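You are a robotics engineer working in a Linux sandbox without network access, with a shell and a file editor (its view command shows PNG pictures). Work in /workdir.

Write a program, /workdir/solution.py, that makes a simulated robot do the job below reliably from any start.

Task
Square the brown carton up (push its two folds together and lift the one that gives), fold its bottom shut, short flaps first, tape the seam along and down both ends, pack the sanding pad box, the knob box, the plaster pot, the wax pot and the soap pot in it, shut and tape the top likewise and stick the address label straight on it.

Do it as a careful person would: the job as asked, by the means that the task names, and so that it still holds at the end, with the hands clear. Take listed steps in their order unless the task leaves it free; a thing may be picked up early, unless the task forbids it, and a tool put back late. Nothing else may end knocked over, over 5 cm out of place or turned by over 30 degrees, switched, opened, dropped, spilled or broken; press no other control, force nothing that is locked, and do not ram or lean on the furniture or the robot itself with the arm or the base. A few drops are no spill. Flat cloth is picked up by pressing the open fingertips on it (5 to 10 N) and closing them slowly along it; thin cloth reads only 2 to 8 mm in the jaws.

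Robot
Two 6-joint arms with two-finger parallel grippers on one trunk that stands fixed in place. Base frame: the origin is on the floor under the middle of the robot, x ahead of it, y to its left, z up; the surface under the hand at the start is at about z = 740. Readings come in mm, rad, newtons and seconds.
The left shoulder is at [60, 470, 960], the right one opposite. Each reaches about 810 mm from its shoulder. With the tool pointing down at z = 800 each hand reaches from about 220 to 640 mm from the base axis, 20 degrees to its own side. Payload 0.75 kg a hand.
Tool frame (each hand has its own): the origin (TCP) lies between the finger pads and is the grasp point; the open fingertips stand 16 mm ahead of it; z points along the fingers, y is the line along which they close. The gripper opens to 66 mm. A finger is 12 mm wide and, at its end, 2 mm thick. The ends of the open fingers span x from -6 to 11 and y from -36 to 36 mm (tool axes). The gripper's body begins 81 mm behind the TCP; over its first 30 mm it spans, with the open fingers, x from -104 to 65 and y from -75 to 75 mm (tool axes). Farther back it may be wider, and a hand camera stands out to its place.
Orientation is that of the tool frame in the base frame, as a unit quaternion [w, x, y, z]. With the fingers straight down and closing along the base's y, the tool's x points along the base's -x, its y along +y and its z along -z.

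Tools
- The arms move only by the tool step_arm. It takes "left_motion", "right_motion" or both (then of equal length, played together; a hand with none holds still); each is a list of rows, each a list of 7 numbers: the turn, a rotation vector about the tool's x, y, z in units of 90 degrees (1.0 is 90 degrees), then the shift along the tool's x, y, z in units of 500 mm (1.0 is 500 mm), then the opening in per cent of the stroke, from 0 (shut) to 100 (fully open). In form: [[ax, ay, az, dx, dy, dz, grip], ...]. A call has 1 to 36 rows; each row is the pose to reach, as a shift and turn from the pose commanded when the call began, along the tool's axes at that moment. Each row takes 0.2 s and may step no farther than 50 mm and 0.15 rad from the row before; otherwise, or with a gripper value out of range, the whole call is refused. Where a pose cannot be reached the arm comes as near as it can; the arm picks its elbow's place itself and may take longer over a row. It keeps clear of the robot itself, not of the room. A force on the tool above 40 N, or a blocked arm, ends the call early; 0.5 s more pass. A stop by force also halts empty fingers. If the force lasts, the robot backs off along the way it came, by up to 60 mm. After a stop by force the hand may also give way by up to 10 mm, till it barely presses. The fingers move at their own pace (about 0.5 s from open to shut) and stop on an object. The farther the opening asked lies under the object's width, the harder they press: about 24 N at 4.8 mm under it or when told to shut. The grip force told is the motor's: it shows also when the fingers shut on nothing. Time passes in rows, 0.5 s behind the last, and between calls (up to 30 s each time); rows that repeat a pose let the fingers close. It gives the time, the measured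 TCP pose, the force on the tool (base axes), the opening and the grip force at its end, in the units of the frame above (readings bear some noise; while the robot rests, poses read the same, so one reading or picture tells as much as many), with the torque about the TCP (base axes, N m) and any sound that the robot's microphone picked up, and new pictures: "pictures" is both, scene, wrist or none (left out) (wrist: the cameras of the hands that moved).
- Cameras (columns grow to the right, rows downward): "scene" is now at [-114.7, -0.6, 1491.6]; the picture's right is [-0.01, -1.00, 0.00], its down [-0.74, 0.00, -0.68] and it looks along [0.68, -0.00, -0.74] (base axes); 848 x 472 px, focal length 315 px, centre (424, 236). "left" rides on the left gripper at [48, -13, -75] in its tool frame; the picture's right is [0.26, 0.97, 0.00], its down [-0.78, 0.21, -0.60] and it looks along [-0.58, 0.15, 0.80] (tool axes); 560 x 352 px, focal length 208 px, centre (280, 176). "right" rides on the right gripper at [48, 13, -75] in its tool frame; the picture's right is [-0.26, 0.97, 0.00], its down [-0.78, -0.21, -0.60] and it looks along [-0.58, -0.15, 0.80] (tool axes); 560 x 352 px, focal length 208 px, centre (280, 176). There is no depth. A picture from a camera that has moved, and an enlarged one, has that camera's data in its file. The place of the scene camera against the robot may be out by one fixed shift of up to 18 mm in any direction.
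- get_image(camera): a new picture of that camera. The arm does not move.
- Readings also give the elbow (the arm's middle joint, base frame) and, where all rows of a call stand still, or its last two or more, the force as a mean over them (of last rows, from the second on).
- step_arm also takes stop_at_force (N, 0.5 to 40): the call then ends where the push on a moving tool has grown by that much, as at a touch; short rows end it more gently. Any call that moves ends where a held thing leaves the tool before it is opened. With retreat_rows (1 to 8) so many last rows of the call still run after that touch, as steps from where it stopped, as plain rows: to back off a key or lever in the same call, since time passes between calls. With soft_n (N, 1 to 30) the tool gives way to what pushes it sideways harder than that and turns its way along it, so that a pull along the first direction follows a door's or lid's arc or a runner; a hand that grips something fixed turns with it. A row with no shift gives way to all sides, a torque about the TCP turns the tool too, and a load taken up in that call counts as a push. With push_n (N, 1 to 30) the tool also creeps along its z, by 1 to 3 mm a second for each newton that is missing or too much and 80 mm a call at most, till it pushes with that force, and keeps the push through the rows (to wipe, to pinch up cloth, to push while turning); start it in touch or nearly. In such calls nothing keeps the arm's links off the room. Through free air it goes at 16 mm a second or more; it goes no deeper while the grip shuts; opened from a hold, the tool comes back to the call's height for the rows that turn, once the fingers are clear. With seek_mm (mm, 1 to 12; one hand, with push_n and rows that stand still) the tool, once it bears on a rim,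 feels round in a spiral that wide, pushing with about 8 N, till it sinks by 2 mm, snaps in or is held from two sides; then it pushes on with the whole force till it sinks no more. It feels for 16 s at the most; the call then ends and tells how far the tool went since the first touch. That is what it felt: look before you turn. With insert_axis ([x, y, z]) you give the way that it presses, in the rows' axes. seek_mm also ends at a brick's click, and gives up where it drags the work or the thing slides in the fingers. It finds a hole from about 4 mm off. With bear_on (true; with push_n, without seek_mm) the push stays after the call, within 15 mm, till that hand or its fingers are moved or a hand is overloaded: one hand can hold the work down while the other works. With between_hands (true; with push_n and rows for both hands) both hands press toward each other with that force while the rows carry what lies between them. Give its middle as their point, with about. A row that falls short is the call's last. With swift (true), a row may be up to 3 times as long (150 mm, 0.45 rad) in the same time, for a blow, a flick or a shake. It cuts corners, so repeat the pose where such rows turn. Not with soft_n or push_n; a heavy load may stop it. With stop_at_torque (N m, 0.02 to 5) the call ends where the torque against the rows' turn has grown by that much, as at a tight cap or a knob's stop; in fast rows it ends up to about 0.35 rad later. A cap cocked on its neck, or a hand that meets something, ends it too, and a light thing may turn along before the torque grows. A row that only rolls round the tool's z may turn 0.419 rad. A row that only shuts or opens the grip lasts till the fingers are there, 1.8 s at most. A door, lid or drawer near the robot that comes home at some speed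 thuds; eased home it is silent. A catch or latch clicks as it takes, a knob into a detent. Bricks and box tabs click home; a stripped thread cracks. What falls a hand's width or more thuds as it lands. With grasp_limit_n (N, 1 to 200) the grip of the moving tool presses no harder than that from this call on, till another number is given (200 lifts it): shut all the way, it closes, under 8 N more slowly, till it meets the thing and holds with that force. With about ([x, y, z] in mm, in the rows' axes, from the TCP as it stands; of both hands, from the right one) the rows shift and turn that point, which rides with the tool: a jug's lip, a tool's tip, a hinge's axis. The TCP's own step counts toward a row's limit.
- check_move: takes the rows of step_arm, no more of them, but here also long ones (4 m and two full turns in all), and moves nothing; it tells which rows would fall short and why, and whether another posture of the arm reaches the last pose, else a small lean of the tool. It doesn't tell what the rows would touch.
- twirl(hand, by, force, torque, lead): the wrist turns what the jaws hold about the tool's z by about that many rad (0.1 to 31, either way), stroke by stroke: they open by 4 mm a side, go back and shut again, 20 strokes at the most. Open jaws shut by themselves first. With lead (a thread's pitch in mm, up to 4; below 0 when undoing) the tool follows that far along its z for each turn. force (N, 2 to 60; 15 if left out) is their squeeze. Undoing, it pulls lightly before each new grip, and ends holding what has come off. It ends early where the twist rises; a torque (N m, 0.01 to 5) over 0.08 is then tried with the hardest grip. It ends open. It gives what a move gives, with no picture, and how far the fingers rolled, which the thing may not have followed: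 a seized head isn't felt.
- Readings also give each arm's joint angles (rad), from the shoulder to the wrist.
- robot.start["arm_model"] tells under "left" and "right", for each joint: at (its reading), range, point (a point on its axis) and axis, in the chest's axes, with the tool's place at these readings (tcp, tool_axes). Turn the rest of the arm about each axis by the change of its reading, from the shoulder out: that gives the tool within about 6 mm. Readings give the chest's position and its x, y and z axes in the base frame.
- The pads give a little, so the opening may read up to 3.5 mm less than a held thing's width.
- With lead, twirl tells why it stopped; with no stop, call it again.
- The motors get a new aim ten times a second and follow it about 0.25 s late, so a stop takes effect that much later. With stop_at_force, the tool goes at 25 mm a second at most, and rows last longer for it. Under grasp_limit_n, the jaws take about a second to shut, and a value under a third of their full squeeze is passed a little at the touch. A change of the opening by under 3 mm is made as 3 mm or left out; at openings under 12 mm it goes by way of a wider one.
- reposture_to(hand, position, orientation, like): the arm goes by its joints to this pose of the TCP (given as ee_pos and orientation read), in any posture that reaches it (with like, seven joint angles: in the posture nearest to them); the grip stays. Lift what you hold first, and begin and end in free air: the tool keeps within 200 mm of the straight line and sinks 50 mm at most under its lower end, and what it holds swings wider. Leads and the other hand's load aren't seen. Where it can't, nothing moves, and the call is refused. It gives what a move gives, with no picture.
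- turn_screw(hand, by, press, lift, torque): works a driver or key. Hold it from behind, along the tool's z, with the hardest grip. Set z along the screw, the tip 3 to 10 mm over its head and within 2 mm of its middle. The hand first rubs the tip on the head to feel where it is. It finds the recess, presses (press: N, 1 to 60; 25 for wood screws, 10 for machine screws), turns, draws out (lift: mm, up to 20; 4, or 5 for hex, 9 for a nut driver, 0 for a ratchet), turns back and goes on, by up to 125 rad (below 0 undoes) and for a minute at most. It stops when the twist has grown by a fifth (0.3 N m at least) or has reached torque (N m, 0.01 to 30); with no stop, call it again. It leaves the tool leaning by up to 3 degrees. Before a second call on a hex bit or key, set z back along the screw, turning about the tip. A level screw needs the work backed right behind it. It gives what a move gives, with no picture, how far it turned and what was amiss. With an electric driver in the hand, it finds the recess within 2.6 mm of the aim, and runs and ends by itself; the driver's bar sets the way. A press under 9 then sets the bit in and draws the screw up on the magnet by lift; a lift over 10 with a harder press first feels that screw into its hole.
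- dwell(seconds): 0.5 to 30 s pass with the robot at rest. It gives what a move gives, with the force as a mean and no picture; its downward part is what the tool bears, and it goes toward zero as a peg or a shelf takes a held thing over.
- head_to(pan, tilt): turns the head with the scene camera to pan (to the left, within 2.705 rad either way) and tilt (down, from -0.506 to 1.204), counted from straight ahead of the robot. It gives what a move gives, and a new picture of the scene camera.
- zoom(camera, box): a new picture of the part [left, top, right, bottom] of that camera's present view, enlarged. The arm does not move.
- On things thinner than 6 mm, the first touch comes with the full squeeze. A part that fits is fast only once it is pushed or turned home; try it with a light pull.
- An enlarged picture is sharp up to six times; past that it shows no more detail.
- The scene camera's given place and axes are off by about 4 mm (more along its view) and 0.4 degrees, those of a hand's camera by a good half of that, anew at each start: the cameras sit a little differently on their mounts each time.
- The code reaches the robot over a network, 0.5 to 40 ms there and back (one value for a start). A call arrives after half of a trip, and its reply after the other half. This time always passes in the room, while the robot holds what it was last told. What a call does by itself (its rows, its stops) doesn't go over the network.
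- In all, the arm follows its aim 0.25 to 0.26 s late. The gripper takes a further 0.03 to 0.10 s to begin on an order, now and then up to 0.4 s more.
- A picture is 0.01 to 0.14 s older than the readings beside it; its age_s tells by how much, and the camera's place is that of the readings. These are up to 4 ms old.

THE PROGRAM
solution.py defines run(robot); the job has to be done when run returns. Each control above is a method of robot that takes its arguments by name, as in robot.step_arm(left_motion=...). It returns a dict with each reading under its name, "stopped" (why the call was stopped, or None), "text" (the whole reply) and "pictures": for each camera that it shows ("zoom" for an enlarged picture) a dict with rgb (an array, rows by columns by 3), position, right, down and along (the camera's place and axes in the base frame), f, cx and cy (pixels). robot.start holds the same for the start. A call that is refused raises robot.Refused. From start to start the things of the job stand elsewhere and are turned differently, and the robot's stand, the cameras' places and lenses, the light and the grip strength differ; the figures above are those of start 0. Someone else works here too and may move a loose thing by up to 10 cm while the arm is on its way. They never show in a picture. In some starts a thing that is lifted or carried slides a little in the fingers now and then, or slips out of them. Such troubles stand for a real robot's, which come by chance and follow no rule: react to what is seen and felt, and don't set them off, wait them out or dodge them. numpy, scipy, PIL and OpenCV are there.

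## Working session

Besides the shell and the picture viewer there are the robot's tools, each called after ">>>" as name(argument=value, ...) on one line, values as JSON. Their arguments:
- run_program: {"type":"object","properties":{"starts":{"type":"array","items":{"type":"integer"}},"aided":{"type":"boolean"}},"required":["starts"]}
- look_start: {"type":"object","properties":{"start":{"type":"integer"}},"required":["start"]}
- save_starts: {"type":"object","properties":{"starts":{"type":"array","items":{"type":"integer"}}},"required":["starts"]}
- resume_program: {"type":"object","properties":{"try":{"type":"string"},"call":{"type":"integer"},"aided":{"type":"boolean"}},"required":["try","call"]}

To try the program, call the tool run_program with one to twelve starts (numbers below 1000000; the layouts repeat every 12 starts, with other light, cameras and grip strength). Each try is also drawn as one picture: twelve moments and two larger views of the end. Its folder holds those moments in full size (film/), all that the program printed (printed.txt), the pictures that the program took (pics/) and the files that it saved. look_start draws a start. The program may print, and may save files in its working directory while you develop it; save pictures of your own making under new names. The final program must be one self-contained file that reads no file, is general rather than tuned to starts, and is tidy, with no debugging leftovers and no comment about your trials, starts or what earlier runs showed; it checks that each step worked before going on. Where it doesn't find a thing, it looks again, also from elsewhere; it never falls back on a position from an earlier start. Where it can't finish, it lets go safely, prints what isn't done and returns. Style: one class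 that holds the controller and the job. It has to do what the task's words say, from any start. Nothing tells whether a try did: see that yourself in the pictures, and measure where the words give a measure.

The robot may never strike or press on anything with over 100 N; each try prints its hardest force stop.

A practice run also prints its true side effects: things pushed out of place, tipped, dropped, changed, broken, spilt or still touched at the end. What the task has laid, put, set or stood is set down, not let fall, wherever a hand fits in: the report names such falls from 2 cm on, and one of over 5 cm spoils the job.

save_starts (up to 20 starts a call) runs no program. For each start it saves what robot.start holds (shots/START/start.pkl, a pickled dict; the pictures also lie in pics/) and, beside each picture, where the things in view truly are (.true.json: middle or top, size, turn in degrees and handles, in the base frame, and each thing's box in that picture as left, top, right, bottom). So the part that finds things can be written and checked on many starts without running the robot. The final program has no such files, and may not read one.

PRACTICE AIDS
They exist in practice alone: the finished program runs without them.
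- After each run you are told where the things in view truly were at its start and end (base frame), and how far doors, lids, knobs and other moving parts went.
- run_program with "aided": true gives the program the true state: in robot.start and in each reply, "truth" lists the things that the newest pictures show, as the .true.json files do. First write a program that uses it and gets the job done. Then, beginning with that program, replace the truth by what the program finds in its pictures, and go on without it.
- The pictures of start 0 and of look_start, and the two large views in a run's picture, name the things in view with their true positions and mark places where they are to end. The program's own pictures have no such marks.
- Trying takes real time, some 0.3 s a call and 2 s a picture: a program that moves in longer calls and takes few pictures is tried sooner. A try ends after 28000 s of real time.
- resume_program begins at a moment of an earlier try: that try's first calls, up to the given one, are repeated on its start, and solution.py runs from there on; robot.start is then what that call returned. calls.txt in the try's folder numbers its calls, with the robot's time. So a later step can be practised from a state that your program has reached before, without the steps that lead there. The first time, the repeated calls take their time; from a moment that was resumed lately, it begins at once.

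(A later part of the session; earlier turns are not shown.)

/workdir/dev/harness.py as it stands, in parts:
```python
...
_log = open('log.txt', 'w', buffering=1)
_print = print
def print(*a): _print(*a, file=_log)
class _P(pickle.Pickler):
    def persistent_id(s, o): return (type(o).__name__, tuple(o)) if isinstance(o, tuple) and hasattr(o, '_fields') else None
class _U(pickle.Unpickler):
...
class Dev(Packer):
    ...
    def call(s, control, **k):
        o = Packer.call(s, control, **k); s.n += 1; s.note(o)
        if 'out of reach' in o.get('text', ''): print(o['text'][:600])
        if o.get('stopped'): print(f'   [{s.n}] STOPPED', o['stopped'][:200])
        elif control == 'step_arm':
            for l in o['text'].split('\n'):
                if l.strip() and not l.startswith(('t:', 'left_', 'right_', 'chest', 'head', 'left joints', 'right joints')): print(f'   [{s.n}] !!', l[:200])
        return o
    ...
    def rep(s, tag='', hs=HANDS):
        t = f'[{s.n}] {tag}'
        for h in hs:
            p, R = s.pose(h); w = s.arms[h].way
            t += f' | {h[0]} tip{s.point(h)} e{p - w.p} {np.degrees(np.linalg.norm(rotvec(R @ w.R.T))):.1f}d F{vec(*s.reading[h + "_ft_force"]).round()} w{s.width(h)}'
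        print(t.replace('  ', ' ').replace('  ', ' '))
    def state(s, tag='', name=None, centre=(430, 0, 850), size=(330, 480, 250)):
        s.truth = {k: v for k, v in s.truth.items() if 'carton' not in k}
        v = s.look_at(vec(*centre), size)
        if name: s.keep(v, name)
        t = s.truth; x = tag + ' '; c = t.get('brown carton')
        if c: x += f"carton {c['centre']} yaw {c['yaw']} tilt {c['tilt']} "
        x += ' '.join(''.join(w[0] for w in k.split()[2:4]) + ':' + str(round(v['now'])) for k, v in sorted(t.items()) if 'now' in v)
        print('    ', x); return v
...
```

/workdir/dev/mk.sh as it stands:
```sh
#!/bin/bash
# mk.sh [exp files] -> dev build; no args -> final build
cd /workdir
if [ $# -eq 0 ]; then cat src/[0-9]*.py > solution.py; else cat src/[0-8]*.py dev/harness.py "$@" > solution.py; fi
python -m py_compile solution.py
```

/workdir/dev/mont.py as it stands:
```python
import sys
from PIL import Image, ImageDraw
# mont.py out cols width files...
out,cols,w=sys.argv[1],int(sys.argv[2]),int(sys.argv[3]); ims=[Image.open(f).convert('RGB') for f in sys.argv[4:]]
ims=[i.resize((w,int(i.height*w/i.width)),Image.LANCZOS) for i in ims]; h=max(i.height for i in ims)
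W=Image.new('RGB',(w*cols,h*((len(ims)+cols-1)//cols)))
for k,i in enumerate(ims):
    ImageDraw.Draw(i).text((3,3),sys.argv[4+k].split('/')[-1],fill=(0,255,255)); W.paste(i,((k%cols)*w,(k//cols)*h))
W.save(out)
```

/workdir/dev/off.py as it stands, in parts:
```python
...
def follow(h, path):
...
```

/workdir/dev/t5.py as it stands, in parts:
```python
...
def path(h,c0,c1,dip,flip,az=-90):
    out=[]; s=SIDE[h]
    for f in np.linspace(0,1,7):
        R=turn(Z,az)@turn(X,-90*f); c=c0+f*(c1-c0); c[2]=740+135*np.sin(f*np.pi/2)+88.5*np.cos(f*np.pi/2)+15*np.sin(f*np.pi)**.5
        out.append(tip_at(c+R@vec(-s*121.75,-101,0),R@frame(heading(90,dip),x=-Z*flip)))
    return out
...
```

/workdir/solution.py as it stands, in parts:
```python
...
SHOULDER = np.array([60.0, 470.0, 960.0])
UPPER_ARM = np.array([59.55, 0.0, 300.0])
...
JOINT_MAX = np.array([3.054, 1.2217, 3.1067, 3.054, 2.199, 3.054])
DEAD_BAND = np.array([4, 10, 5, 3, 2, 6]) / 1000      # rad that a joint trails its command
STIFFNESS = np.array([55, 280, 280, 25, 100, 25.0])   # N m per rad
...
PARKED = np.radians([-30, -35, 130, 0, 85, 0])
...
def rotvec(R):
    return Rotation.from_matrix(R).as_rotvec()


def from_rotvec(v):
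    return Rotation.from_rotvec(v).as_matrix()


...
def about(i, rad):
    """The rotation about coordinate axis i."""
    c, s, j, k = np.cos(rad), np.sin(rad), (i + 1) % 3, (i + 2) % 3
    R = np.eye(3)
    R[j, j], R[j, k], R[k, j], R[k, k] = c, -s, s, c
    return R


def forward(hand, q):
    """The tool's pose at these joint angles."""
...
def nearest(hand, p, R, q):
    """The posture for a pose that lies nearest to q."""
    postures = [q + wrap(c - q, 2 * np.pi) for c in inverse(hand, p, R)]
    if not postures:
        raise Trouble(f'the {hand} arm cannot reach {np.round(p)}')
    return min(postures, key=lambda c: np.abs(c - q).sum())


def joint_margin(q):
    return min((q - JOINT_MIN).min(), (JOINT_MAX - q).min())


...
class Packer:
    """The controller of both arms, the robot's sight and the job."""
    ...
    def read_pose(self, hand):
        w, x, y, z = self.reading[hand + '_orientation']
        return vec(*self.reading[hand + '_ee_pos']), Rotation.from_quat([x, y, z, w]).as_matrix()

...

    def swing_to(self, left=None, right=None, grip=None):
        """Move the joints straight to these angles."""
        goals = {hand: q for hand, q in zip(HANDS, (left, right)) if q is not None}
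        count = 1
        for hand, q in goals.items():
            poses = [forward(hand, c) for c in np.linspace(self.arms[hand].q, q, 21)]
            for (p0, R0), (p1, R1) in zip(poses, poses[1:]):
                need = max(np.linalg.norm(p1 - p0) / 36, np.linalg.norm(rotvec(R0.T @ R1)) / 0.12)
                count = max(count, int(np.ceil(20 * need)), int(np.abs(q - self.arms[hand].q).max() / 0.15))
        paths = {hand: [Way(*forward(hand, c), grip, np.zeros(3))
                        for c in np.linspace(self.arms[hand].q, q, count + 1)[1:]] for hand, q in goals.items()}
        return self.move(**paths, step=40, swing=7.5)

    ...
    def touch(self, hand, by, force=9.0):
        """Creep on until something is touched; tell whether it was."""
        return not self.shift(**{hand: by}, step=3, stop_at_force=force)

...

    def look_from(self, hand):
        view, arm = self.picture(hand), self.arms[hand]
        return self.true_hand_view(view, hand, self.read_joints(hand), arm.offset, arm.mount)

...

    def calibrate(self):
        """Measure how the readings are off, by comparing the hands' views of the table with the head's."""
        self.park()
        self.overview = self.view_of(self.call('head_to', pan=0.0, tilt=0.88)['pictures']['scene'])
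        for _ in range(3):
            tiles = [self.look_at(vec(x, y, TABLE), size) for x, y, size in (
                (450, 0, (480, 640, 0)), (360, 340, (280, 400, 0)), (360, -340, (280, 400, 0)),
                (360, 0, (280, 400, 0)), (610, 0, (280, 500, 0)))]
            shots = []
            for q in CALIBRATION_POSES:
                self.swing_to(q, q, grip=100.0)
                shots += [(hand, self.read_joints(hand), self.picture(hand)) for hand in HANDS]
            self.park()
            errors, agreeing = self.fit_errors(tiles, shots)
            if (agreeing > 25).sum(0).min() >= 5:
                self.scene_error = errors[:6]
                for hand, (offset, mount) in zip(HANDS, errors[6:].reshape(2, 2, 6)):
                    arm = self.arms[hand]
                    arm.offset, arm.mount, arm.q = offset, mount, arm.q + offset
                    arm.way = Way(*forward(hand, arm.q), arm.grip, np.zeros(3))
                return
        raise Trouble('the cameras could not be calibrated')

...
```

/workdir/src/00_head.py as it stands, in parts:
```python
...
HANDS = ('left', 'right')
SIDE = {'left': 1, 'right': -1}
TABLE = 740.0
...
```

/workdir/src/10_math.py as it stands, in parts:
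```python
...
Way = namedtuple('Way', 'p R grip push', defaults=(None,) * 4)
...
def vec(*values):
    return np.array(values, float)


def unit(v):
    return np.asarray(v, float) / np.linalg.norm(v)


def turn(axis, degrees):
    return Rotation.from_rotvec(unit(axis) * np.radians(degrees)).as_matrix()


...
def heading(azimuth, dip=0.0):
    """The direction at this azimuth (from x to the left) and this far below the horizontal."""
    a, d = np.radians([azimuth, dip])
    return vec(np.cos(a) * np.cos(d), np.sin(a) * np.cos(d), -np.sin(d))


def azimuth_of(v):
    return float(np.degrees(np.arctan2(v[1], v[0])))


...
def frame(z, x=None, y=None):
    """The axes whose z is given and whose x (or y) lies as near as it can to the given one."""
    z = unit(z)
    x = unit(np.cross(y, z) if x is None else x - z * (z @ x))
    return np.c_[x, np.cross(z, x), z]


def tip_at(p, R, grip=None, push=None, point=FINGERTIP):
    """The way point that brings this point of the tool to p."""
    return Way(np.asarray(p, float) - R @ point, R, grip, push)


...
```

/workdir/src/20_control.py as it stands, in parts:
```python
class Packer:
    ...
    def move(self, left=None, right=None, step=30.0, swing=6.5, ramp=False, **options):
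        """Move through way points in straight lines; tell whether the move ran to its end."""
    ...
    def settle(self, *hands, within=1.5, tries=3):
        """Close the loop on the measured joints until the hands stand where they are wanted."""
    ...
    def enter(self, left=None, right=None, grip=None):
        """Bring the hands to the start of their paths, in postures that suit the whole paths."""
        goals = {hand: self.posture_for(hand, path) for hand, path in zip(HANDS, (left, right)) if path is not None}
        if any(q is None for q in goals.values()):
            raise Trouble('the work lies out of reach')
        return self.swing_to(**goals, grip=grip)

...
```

```bash
cd /workdir; cut -c1-200 runs/027*/log.txt; python dev/mont.py tmp/m.png 3 640 runs/027*/r?.png runs/027*/f?.png
```

```text
     lying carton [440.0, -5.0, 742.0] yaw -89.0 tilt 0 lb:0 lw:83 rb:0 rt:0 rw:83
       pose [442.  -16.3 740. ] -89.3
t: 126.2
left_ee_pos: [288.9, 125.9, 838.2]
left_orientation: [0.574, -0.003, 0.816, 0.061]
left_ft_force: [-1.0, 3.7, 2.3]
left_moment: [0.1, -0.07, 0.08]
left_grip_width: 52.8
left_gripper_force: 0.3
left_joint angles: [1.457, 0.625, 0.0, 2.018, -1.405, 1.271, 2.513]
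left_elbow: [85.1, 248.2, 1168.1]
right_ee_pos: [275.3, -134.8, 861.9]
right_orientation: [0.579, -0.004, 0.815, 0.016]
right_ft_force: [-2.3, -2.9, 2.6]
right_moment: [-0.08, -0.05, -0.07]
right_grip_width: 53.1
right_gripper_force: 0.1
right_joint angles: [1.489, 0.494, 0.0, 2.18, -1.515, 1.218, 2.665]
right_elbow: [75.9, -276
   [69] !! right hand out of reach, approached as far as the arm can: row 4 (row 4: the arm would meet the robot's body; short by 23.0 mm and 0.0 rad)
[71] gripped | l tip[336.5 104.5 822.4] e[-1. 0.2 -6. ] 0.6d F[-2. 4. 4.] w2.6 | r tip[ 345.3 -136.3 826.3] e[ 4.8 3.1 -2.2] 1.3d F[-1. -4. 2.] w2.6
     gripped carton [443.0, -10.0, 742.0] yaw -89.0 tilt 0 bb:0 bw:91 fb:0 lb:3 lw:89 rb:1 rt:0 rw:89
[73] rolled | l tip[362.1 109.9 998.6] e[-5.3 -0.6 -7.6] 1.4d F[-6. 8. -3.] w2.2 | r tip[ 372. -134.9 1002.2] e[ 3.9 -2.1 -4. ] 0.5d F[-6. -7. -4.] w2.6
     rolled carton [310.0, -13.0, 878.0] yaw -89.0 tilt 75 bb:0 bw:92 fb:0 lb:1 lw:88 rb:-2 rt:0 rw:88
[75] down | l tip[386.7 110.5 982.1] e[ 1.5 -0.8 4.2] 2.0d F[-6. 7. 7.] w2.2 | r tip[ 389.8 -135. 975.2] e[ 4.7 -3.3 -2.7] 0.4d F[-8. -8. -2.] w2.6
     down carton [304.0, -12.0, 873.0] yaw -90.0 tilt 89 bb:0 bw:89 fb:0 lb:-2 lw:91 rb:1 rt:0 rw:91
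     stands carton [313.0, -13.0, 876.0] yaw -89.0 tilt 90 bb:0 bw:90 fb:0 lb:-2 lt:0 lw:90 rb:1 rw:90
saved stand at call 79 t 137.5 wall 47
       pose [401.5 -13.8 740. ] -89.5
[87] 2 | l tip[414. 86.6 949.5] e[12.7 12.5 3.1] 2.0d F[-5. 10. 1.] w39.4 | r tip[ 414.2 -114.4 949.6] e[ 11.7 -12.6 3.3] 1.5d F[ -4. -11. 1.] w39.4
     2 carton [311.0, -14.0, 876.0] yaw -89.0 tilt 90 bb:0 bw:90 fb:0 lb:46 lt:0 lw:90 rb:47 rw:90
[89] 3 | l tip[414.5 76.3 933.2] e[13.1 10.3 6.8] 2.5d F[-5. 12. 5.] w39.4 | r tip[ 414.3 -103.6 933.4] e[ 11.7 -10. 7.1] 1.9d F[ -4. -10. 6.] w39.4
     3 carton [312.0, -14.0, 876.0] yaw -89.0 tilt 90 bb:0 bw:90 fb:0 lb:77 lt:0 lw:90 rb:77 rw:90
[91] 4 | l tip[411.1 70.4 915.4] e[ 9.8 1.4 10.4] 2.3d F[-4. 6. 3.] w39.0 | r tip[411. -98.8 915.6] e[ 8.4 -2.2 10.6] 1.9d F[-3. -6. 6.] w39.4
     4 carton [309.0, -14.0, 876.0] yaw -89.0 tilt 90 bb:0 bw:90 fb:0 lb:108 lt:0 lw:90 rb:109 rw:90
[93] 5 | l tip[401.4 68.9 901.8] e[ 0.3 -8.1 9. ] 1.9d F[-5. 3. 3.] w39.4 | r tip[402. -96.3 901. ] e[-0.5 8.4 8.3] 1.5d F[-4. -2. 3.] w39.4
     5 carton [309.0, -14.0, 876.0] yaw -89.0 tilt 90 bb:0 bw:90 fb:0 lb:125 lw:90 rb:125 rt:0 rw:90
[95] 6 | l tip[400.2 75.1 893.3] e[ -0.8 -10.3 7.4] 2.2d F[-5. 2. 2.] w39.4 | r tip[ 401.4 -103.6 893.8] e[-1.1 9.5 7.8] 1.7d F[-4. -1. 2.] w39.4
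     6 carton [309.0, -14.0, 876.0] yaw -89.0 tilt 90 bb:0 bw:90 lb:140 lt:0 lw:90 rb:139 rt:0 rw:90
saved bent at call 96 t 152.3 wall 81
     folded carton [312.0, -14.0, 876.0] yaw -89.0 tilt 90 bb:0 bw:90 fb:0 lb:72 lw:90 rb:72 rt:0 rw:90
saved short at call 98 t 155.8 wall 89
```

View /workdir/tmp/m.png

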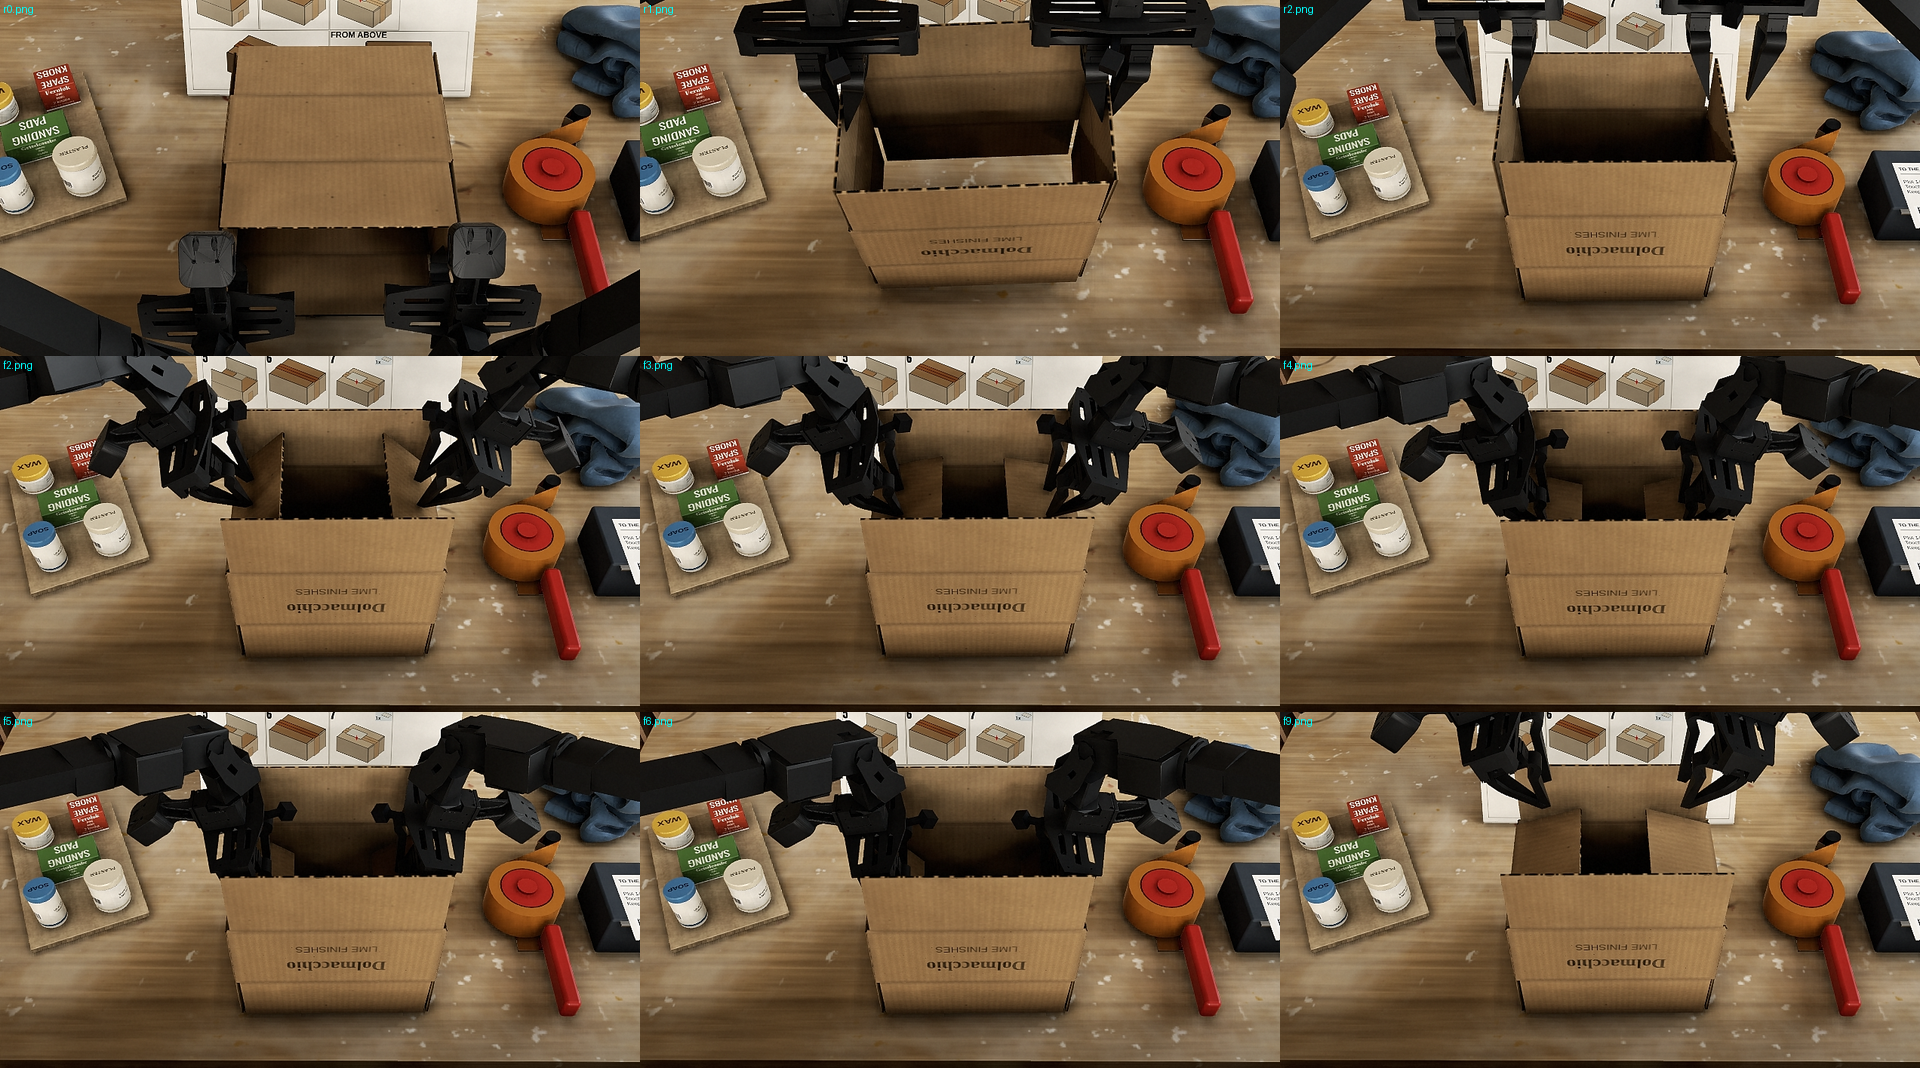

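```bash
cd /workdir
sed -i "s/        if 'out of reach' in o.get('text', ''): print(o\['text'\]\[:600\])//" dev/harness.py
cat > dev/e1.py <<'E'
def run(robot):
    b=Dev(robot,'027_start6/bent'); carton=Way(vec(400,-14,TABLE),turn(Z,-89.5)); rim=186
    SZ=(330,480,330)
    def pushes(angle, lean, radius=42):
        c, s = np.cos(np.radians(angle)), np.sin(np.radians(angle)); ways = {}
        for hand in HANDS:
            inward = SIDE[hand] * carton.R[:, 0]
            p = carton.p + (radius * s - 5 * c - 120) * inward + (rim - 4 + radius * c + 5 * s) * Z
            ways[hand] = tip_at(p, frame(heading(azimuth_of(inward), 90 - lean), x=inward), 60, point=vec(4, 0, 16))
        return ways
    b.move(**{hand: [pushes(*a)[hand] for a in ((120, 14), (80, 20, 55), (25, 20, 130))] for hand in HANDS}, step=15)
    def longp(angle,radius=60,F=0):
        c, s = np.cos(np.radians(angle)), np.sin(np.radians(angle)); ways = {}
        for hand in HANDS:
            inward=-SIDE[hand]*carton.R[:,1]; along=SIDE[hand]*carton.R[:,0]
            p=carton.p+(radius*s-5*c-85)*inward+(rim+radius*c+5*s)*Z
            z=unit(along*.8+inward*.55-Z*.75)
            ways[hand]=tip_at(p,frame(z,x=-X),0,F*(c*inward-s*Z))
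        return ways
    S=[longp(-15,140),longp(-20,65),longp(0,65)]+[longp(a,60,3) for a in (10,25,45,70,90)]
    b.enter(**{h:[s[h] for s in S] for h in HANDS},grip=0); b.move(**S[1]); b.settle(*HANDS,within=2.5); b.move(**S[2],step=8)
    for i,s in enumerate(S[3:]):
        b.move(**s,step=8); b.rep(i); b.state(str(i),f'f{i}',size=SZ)
    b.move(**{h:[longp(a,r)[h] for a,r in ((70,60),(40,60),(0,65),(-15,140))] for h in HANDS},step=15); b.state('rel','f8',size=SZ)
E
dev/mk.sh dev/e1.py
```

```text
(no output)
```

>>> resume_program(try="027_start6", call=96, aided=true)

```text
start 6: the program crashed; ended at 155 s after 1 calls; force stops 0; side effects: none; picture: runs/028_start6/film.png
truly, at the start (base frame, mm): brown carton middle [435.0, 80.0, 742.0], turned -90.0 degrees; sanding pad box middle [567.0, 392.0, 766.0], turned 114.0 degrees; brown carton inside top [390.0, 80.0, 828.0], turned -90.0 degrees; knob box middle [665.0, 388.0, 769.0], turned 114.0 degrees; plaster pot middle [502.0, 317.0, 780.0], turned 114.0 degrees; wax pot middle [630.0, 466.0, 769.0], turned 114.0 degrees; soap pot middle [467.0, 396.0, 783.0], turned 114.0 degrees; address label middle [439.0, -445.0, 815.0], turned -90.0 degrees; brown carton back bottom flap middle [341.0, -90.0, 752.0], turned to 0.0 degrees (shut 90.0, open 0.0); brown carton back wall middle [435.0, -90.0, 752.0], turned to 178.0 degrees (shut 90.0, open 0.0); brown carton front bottom flap middle [341.0, 80.0, 742.0], turned to 0.0 degrees (shut 90.0, open 0.0); brown carton left bottom flap middle [345.0, 115.0, 749.0], turned to 0.0 degrees (shut 90.0, open 0.0); brown carton back top flap middle [529.0, -90.0, 752.0], turned to 0.0 degrees (shut 90.0, open 0.0); brown carton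 left wall middle [435.0, 115.0, 749.0], turned to 2.0 degrees (shut 90.0, open 0.0); brown carton front top flap middle [529.0, 80.0, 742.0], turned to 0.0 degrees (shut 90.0, open 0.0); brown carton left top flap middle [525.0, 115.0, 749.0], turned to 0.0 degrees (shut 90.0, open 0.0)
truly, at the end (base frame, mm): brown carton middle [312.0, -14.0, 876.0], turned -89.0 degrees; sanding pad box middle [567.0, 392.0, 766.0], turned 114.0 degrees; brown carton inside top [398.0, -13.0, 921.0], turned -89.0 degrees; knob box middle [665.0, 388.0, 769.0], turned 114.0 degrees; plaster pot middle [502.0, 317.0, 780.0], turned 114.0 degrees; wax pot middle [630.0, 466.0, 769.0], turned 114.0 degrees; soap pot middle [467.0, 396.0, 783.0], turned 114.0 degrees; address label middle [439.0, -445.0, 815.0], turned -90.0 degrees; brown carton right bottom flap middle [399.0, -93.0, 937.0], turned to 71.2 degrees (shut 90.0, open 0.0); brown carton left bottom flap middle [398.0, 69.0, 937.0], turned to 71.4 degrees (shut 90.0, open 0.0); brown carton front bottom flap middle [312.0, -14.0, 970.0], turned to 0.4 degrees (shut 90.0, open 0.0); brown carton back bottom flap middle [485.0, -10.0, 970.0], turned to -0.3 degrees (shut 90.0, open 0.0); brown carton right wall middle [400.0, -134.0, 876.0], turned to 90.4 degrees (shut 90.0, open 0.0); brown carton left wall middle [397.0, 110.0, 876.0], turned to 90.4 degrees (shut 90.0, open 0.0); brown carton back wall middle [485.0, -10.0, 876.0], turned to 89.6 degrees (shut 90.0, open 0.0); brown carton right top flap middle [400.0, -134.0, 787.0], turned to -0.0 degrees (shut 90.0, open 0.0)
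truly, parts that move: brown carton back bottom flap turns from 90 (shut) to 0 (open) degrees: 0 at the start, -0.3 to 0.1 on the way, -0.3 at the end; brown carton back wall turns from 90 (shut) to 0 (open) degrees: 178 at the start, 89.3 to 178 on the way, 89.6 at the end; brown carton front bottom flap turns from 90 (shut) to 0 (open) degrees: 0 at the start, 0 to 0.5 on the way, 0.4 at the end; brown carton left bottom flap turns from 90 (shut) to 0 (open) degrees: 0 at the start, -1.6 to 139.6 on the way, 71.4 at the end; brown carton back top flap turns from 90 (shut) to 0 (open) degrees: 0 at the start, 0 to 0.1 on the way, 0.1 at the end; brown carton left wall turns from 90 (shut) to 0 (open) degrees: 2 at the start, 2 to 90.7 on the way, 90.4 at the end; brown carton front top flap turns from 90 (shut) to 0 (open) degrees: 0 at the start, 0 to 0 on the way, 0 at the end; brown carton left top flap turns from 90 (shut) to 0 (open) degrees: 0 at the start, 0 to 0.1 on the way, 0.1 at the end
Traceback (most recent call last):
  File "solution.py", line 709, in run
    b.enter(**{h:[s[h] for s in S] for h in HANDS},grip=0); b.move(**S[1]); b.settle(*HANDS,within=2.5); b.move(**S[2],step=8)
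    ~~~~~~~^^^^^^^^^^^^^^^^^^^^^^^^^^^^^^^^^^^^^^^^^^^^^^^
  File "solution.py", line 324, in enter
    raise Trouble('the work lies out of reach')
<run_path>.Trouble: the work lies out of reach
```

```bash
cd /workdir; cut -c1-200 runs/028*/log.txt; python dev/mont.py tmp/m.png 3 560 runs/028*/f?.png
```

```text
Traceback (most recent call last):
  File "/workdir/dev/mont.py", line 4, in <module>
    out,cols,w=sys.argv[1],int(sys.argv[2]),int(sys.argv[3]); ims=[Image.open(f).convert('RGB') for f in sys.argv[4:]]
                                                                   ~~~~~~~~~~^^^
    fp = builtins.open(filename, "rb")
FileNotFoundError: [Errno 2] No such file or directory: 'runs/028*/f?.png'
```

View /workdir/tmp/m.png

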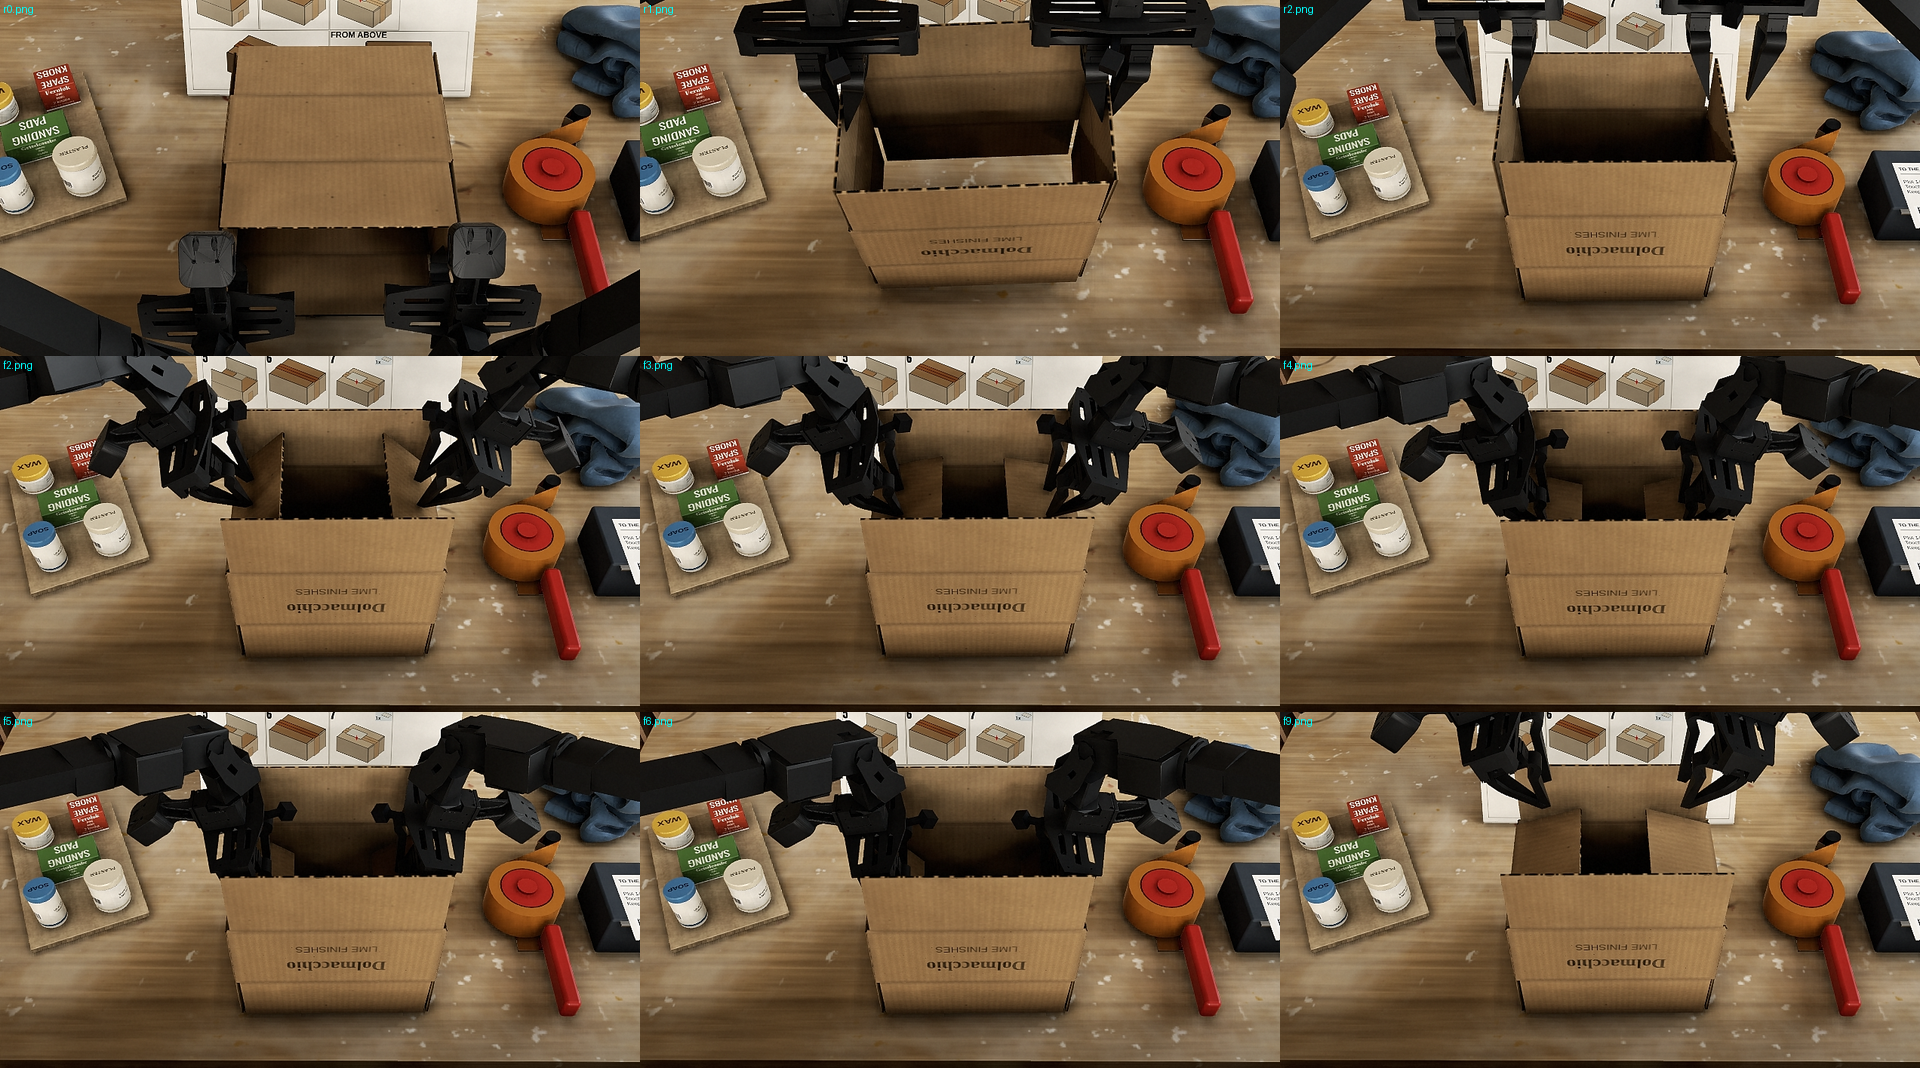

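```bash
cd /workdir && cat > dev/dry.py <<'E'
"""kinematic dry run of solution.py (dev build): python dev/dry.py"""
import os, sys, builtins
os.chdir('/workdir/tmp'); G={'__name__':'sol'}
src=open('/workdir/solution.py').read().replace("def print(*a): _print(*a, file=_log)","")
exec(compile(src,'solution.py','exec'),G); globals().update({k:v for k,v in G.items() if not k.startswith('__')})
def hull(h,q,grip):
    """spheres (centre, radius) of the hand and forearm"""
    p,R=forward(h,q); g=grip*.33; S=[]
    for s in (-1,1):
        for z,r in ((14,3),(0,7),(-20,12),(-45,20)): S.append((vec(2,s*(g+r),z),r))
        for y in (20,55): S.append((vec(0,s*y,-88),21))
    S+=[(vec(55,-13*SIDE[h],-78),13),(vec(35,-8*SIDE[h],-95),10),(vec(-82,0,-110),32),(vec(-40,0,-125),22),(vec(0,0,-130),28),(vec(0,0,-165),32),(vec(0,0,-200),36)]
    C=[p+R@c for c,r in S]; r=[r for c,r in S]
    W=p-R[:,2]*199.7; E=SHOULDER*vec(1,SIDE[h],1)+about(2,-SIDE[h]*q[0])@about(1,q[1])@UPPER_ARM
    for f in (.15,.3,.45,.6,.8,1): C.append(W+f*(E-W)); r.append(32)
    return np.array(C),np.array(r,float)
class Fake:
    def __init__(s):
        s.q={h:PARKED.copy() for h in HANDS}; s.g={h:100. for h in HANDS}; s.t=0; s.n=0; s.start=s.reply(); s.obst=None; s.b=None
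    def reply(s,stopped=None):
        o=dict(t=round(s.t,1),stopped=stopped,text='')
        for h in HANDS:
            p,R=forward(h,s.q[h]); x,y,z,w=Rotation.from_matrix(R).as_quat()
            o.update({h+'_ee_pos':p,h+'_orientation':[w,x,y,z],h+'_joint angles':np.insert(s.q[h],2,0),h+'_grip_width':s.g[h]*.66,h+'_ft_force':[0,0,0],h+'_gripper_force':0})
        return o
    def dwell(s,seconds): s.t+=seconds; return s.reply()
    def step_arm(s,**k):
        s.n+=1; rows={h:k[h+'_motion'] for h in HANDS if h+'_motion' in k}; P0={h:forward(h,s.q[h]) for h in rows}; bad={}
        def flag(key,v): bad[key]=min(bad.get(key,1e9),v)
        N=len(next(iter(rows.values()))); prev=dict(P0)
        for i in range(N):
            for h in rows:
                r=np.array(rows[h][i]); p,R=P0[h][0]+P0[h][1]@r[3:6]*500,P0[h][1]@from_rotvec(r[:3]*np.pi/2)
                if np.linalg.norm(p-prev[h][0])>50 or np.linalg.norm(rotvec(R.T@prev[h][1]))>.15: flag(h+' ROWSTEP',-np.linalg.norm(p-prev[h][0]))
                prev[h]=p,R; q=nearest(h,p,R,s.q[h])
                if abs(q-s.q[h]).max()>.4: flag(h+' jump',-abs(q-s.q[h]).max())
                s.q[h]=q; s.g[h]=r[6]
                if joint_margin(q)<.12: flag(h+f' limit{fmt(q)}' if 0 else h+' limit',joint_margin(q))
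                sp=np.linalg.norm(p-R[:,2]*199.7-SHOULDER*vec(1,SIDE[h],1))
                if sp>594: flag(h+' span',-sp)
                if abs(q[4])<.15: flag(h+' q5',abs(q[4]))
            H={h:hull(h,s.q[h],s.g[h]) for h in HANDS}
            d=(np.linalg.norm(H['left'][0][:,None]-H['right'][0][None],axis=2)-H['left'][1][:,None]-H['right'][1][None]).min()
            if d<15: flag('HANDS',d)
            for h in rows:
                C,r=H[h]; d=(np.linalg.norm(np.maximum(C[:,[0,2]]-(190,833),0),axis=1)-r).min()
                if d<22: flag(h+' deck',d)
                d=(C[:,2]-r)[C[:,0]>240].min(initial=999)-740
                if d<-1: flag(h+' table',d)
                for name,f in (G.get('OBST') or {}).items():
                    d=(f(C)-r)[[j for j in range(len(r)) if r[j]>10]].min()
                    if d<3: flag(h+' '+name,d)
        s.t+=N*.2+.5
        if bad:
            import traceback; fr=[f for f in traceback.extract_stack() if f.filename=='solution.py' and f.name not in ('call','move','shift','touch','swing_to','enter','park','settle')][-1]
            print(f'  dry[{s.n}] {fr.name}:{fr.lineno}',{k:round(float(v),2) for k,v in bad.items()})
        return s.reply('touch' if 'stop_at_force' in k else None)
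def fmt(q): return np.degrees(q).round().astype(int).tolist()
F=Fake(); init=Dev.__init__
def dinit(s,robot,load=None):
    init(s,robot,load)
    if load:
        for h in HANDS: F.q[h]=s.arms[h].q.copy(); F.g[h]=s.arms[h].grip; s.arms[h].offset=np.zeros(6); s.arms[h].bias=np.zeros(6)
        s.reading=F.reply()
        for h in HANDS: s.arms[h].command=s.read_pose(h)
Dev.__init__=dinit; G['DRY']=True; G['DEAD_BAND']=0*DEAD_BAND
for n in ('state','rep','save','keep','look_at','look_from','calibrate','settle'): setattr(Dev,n,lambda *a,**k:None)
pf=Packer.posture_for
def posture_for(s,h,path):
    q=pf(s,h,path)
    if q is None:
        sys.path.insert(0,'/workdir/dev'); from off import follow
        print('  no posture',h,follow(h,path))
    return q
Packer.posture_for=posture_for
try: G['run'](F); print('dry ok t',round(F.t),'calls',F.n,{h:fmt(F.q[h]) for h in HANDS})
except Trouble as e:
    import traceback; print('dry TROUBLE',e,[(f.name,f.lineno) for f in traceback.extract_tb(e.__traceback__)][1:])
E
sed -i 's/^_print = print/_print = print; DRY = False/' dev/harness.py
sed -i 's/z=unit(along\*.8+inward\*.55-Z\*.75)/z=unit(along*1.0+inward*.45-Z*.45)/; s/frame(z,x=-X)/frame(z,x=-Z)/' dev/e1.py; dev/mk.sh dev/e1.py; python dev/dry.py
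```

```text
  no posture left UNREACH 650
dry TROUBLE the work lies out of reach [('run', 709), ('enter', 324)]
```

```bash
cd /workdir; ls; ls src dev runs; wc -l src/*
```

```text
__pycache__
dev
pics
runs
shots
solution.py
src
start0
tmp
dev:
cal.py
cal2.py
cal3.py
dry.py
e1.py
harness.py
lib.py
mk.sh
mont.py
off.py
rect.py
st.py
t.py
t2.py
t3.py
t4.py
t5.py

runs:
002_start5
003_start5
004_start5
005_start6
006_start6
007_start6
008_start6
009_start6
010_start6
011_start6
012_start6
013_start6
014_start6
015_start6
016_start6
017_start6
018_start6
019_start6
020_start6
021_start6
022_start6
023_start6
024_start0
024_start4
024_start6
024_start7
025_start4
026_start6
027_start6
028_start6

src:
00_head.py
10_math.py
20_control.py
30_sight.py
40_find.py
50_square.py
55_fold.py
90_run.py
   34 src/00_head.py
  127 src/10_math.py
  175 src/20_control.py
  142 src/30_sight.py
   48 src/40_find.py
   52 src/50_square.py
   60 src/55_fold.py
    3 src/90_run.py
  641 total
```

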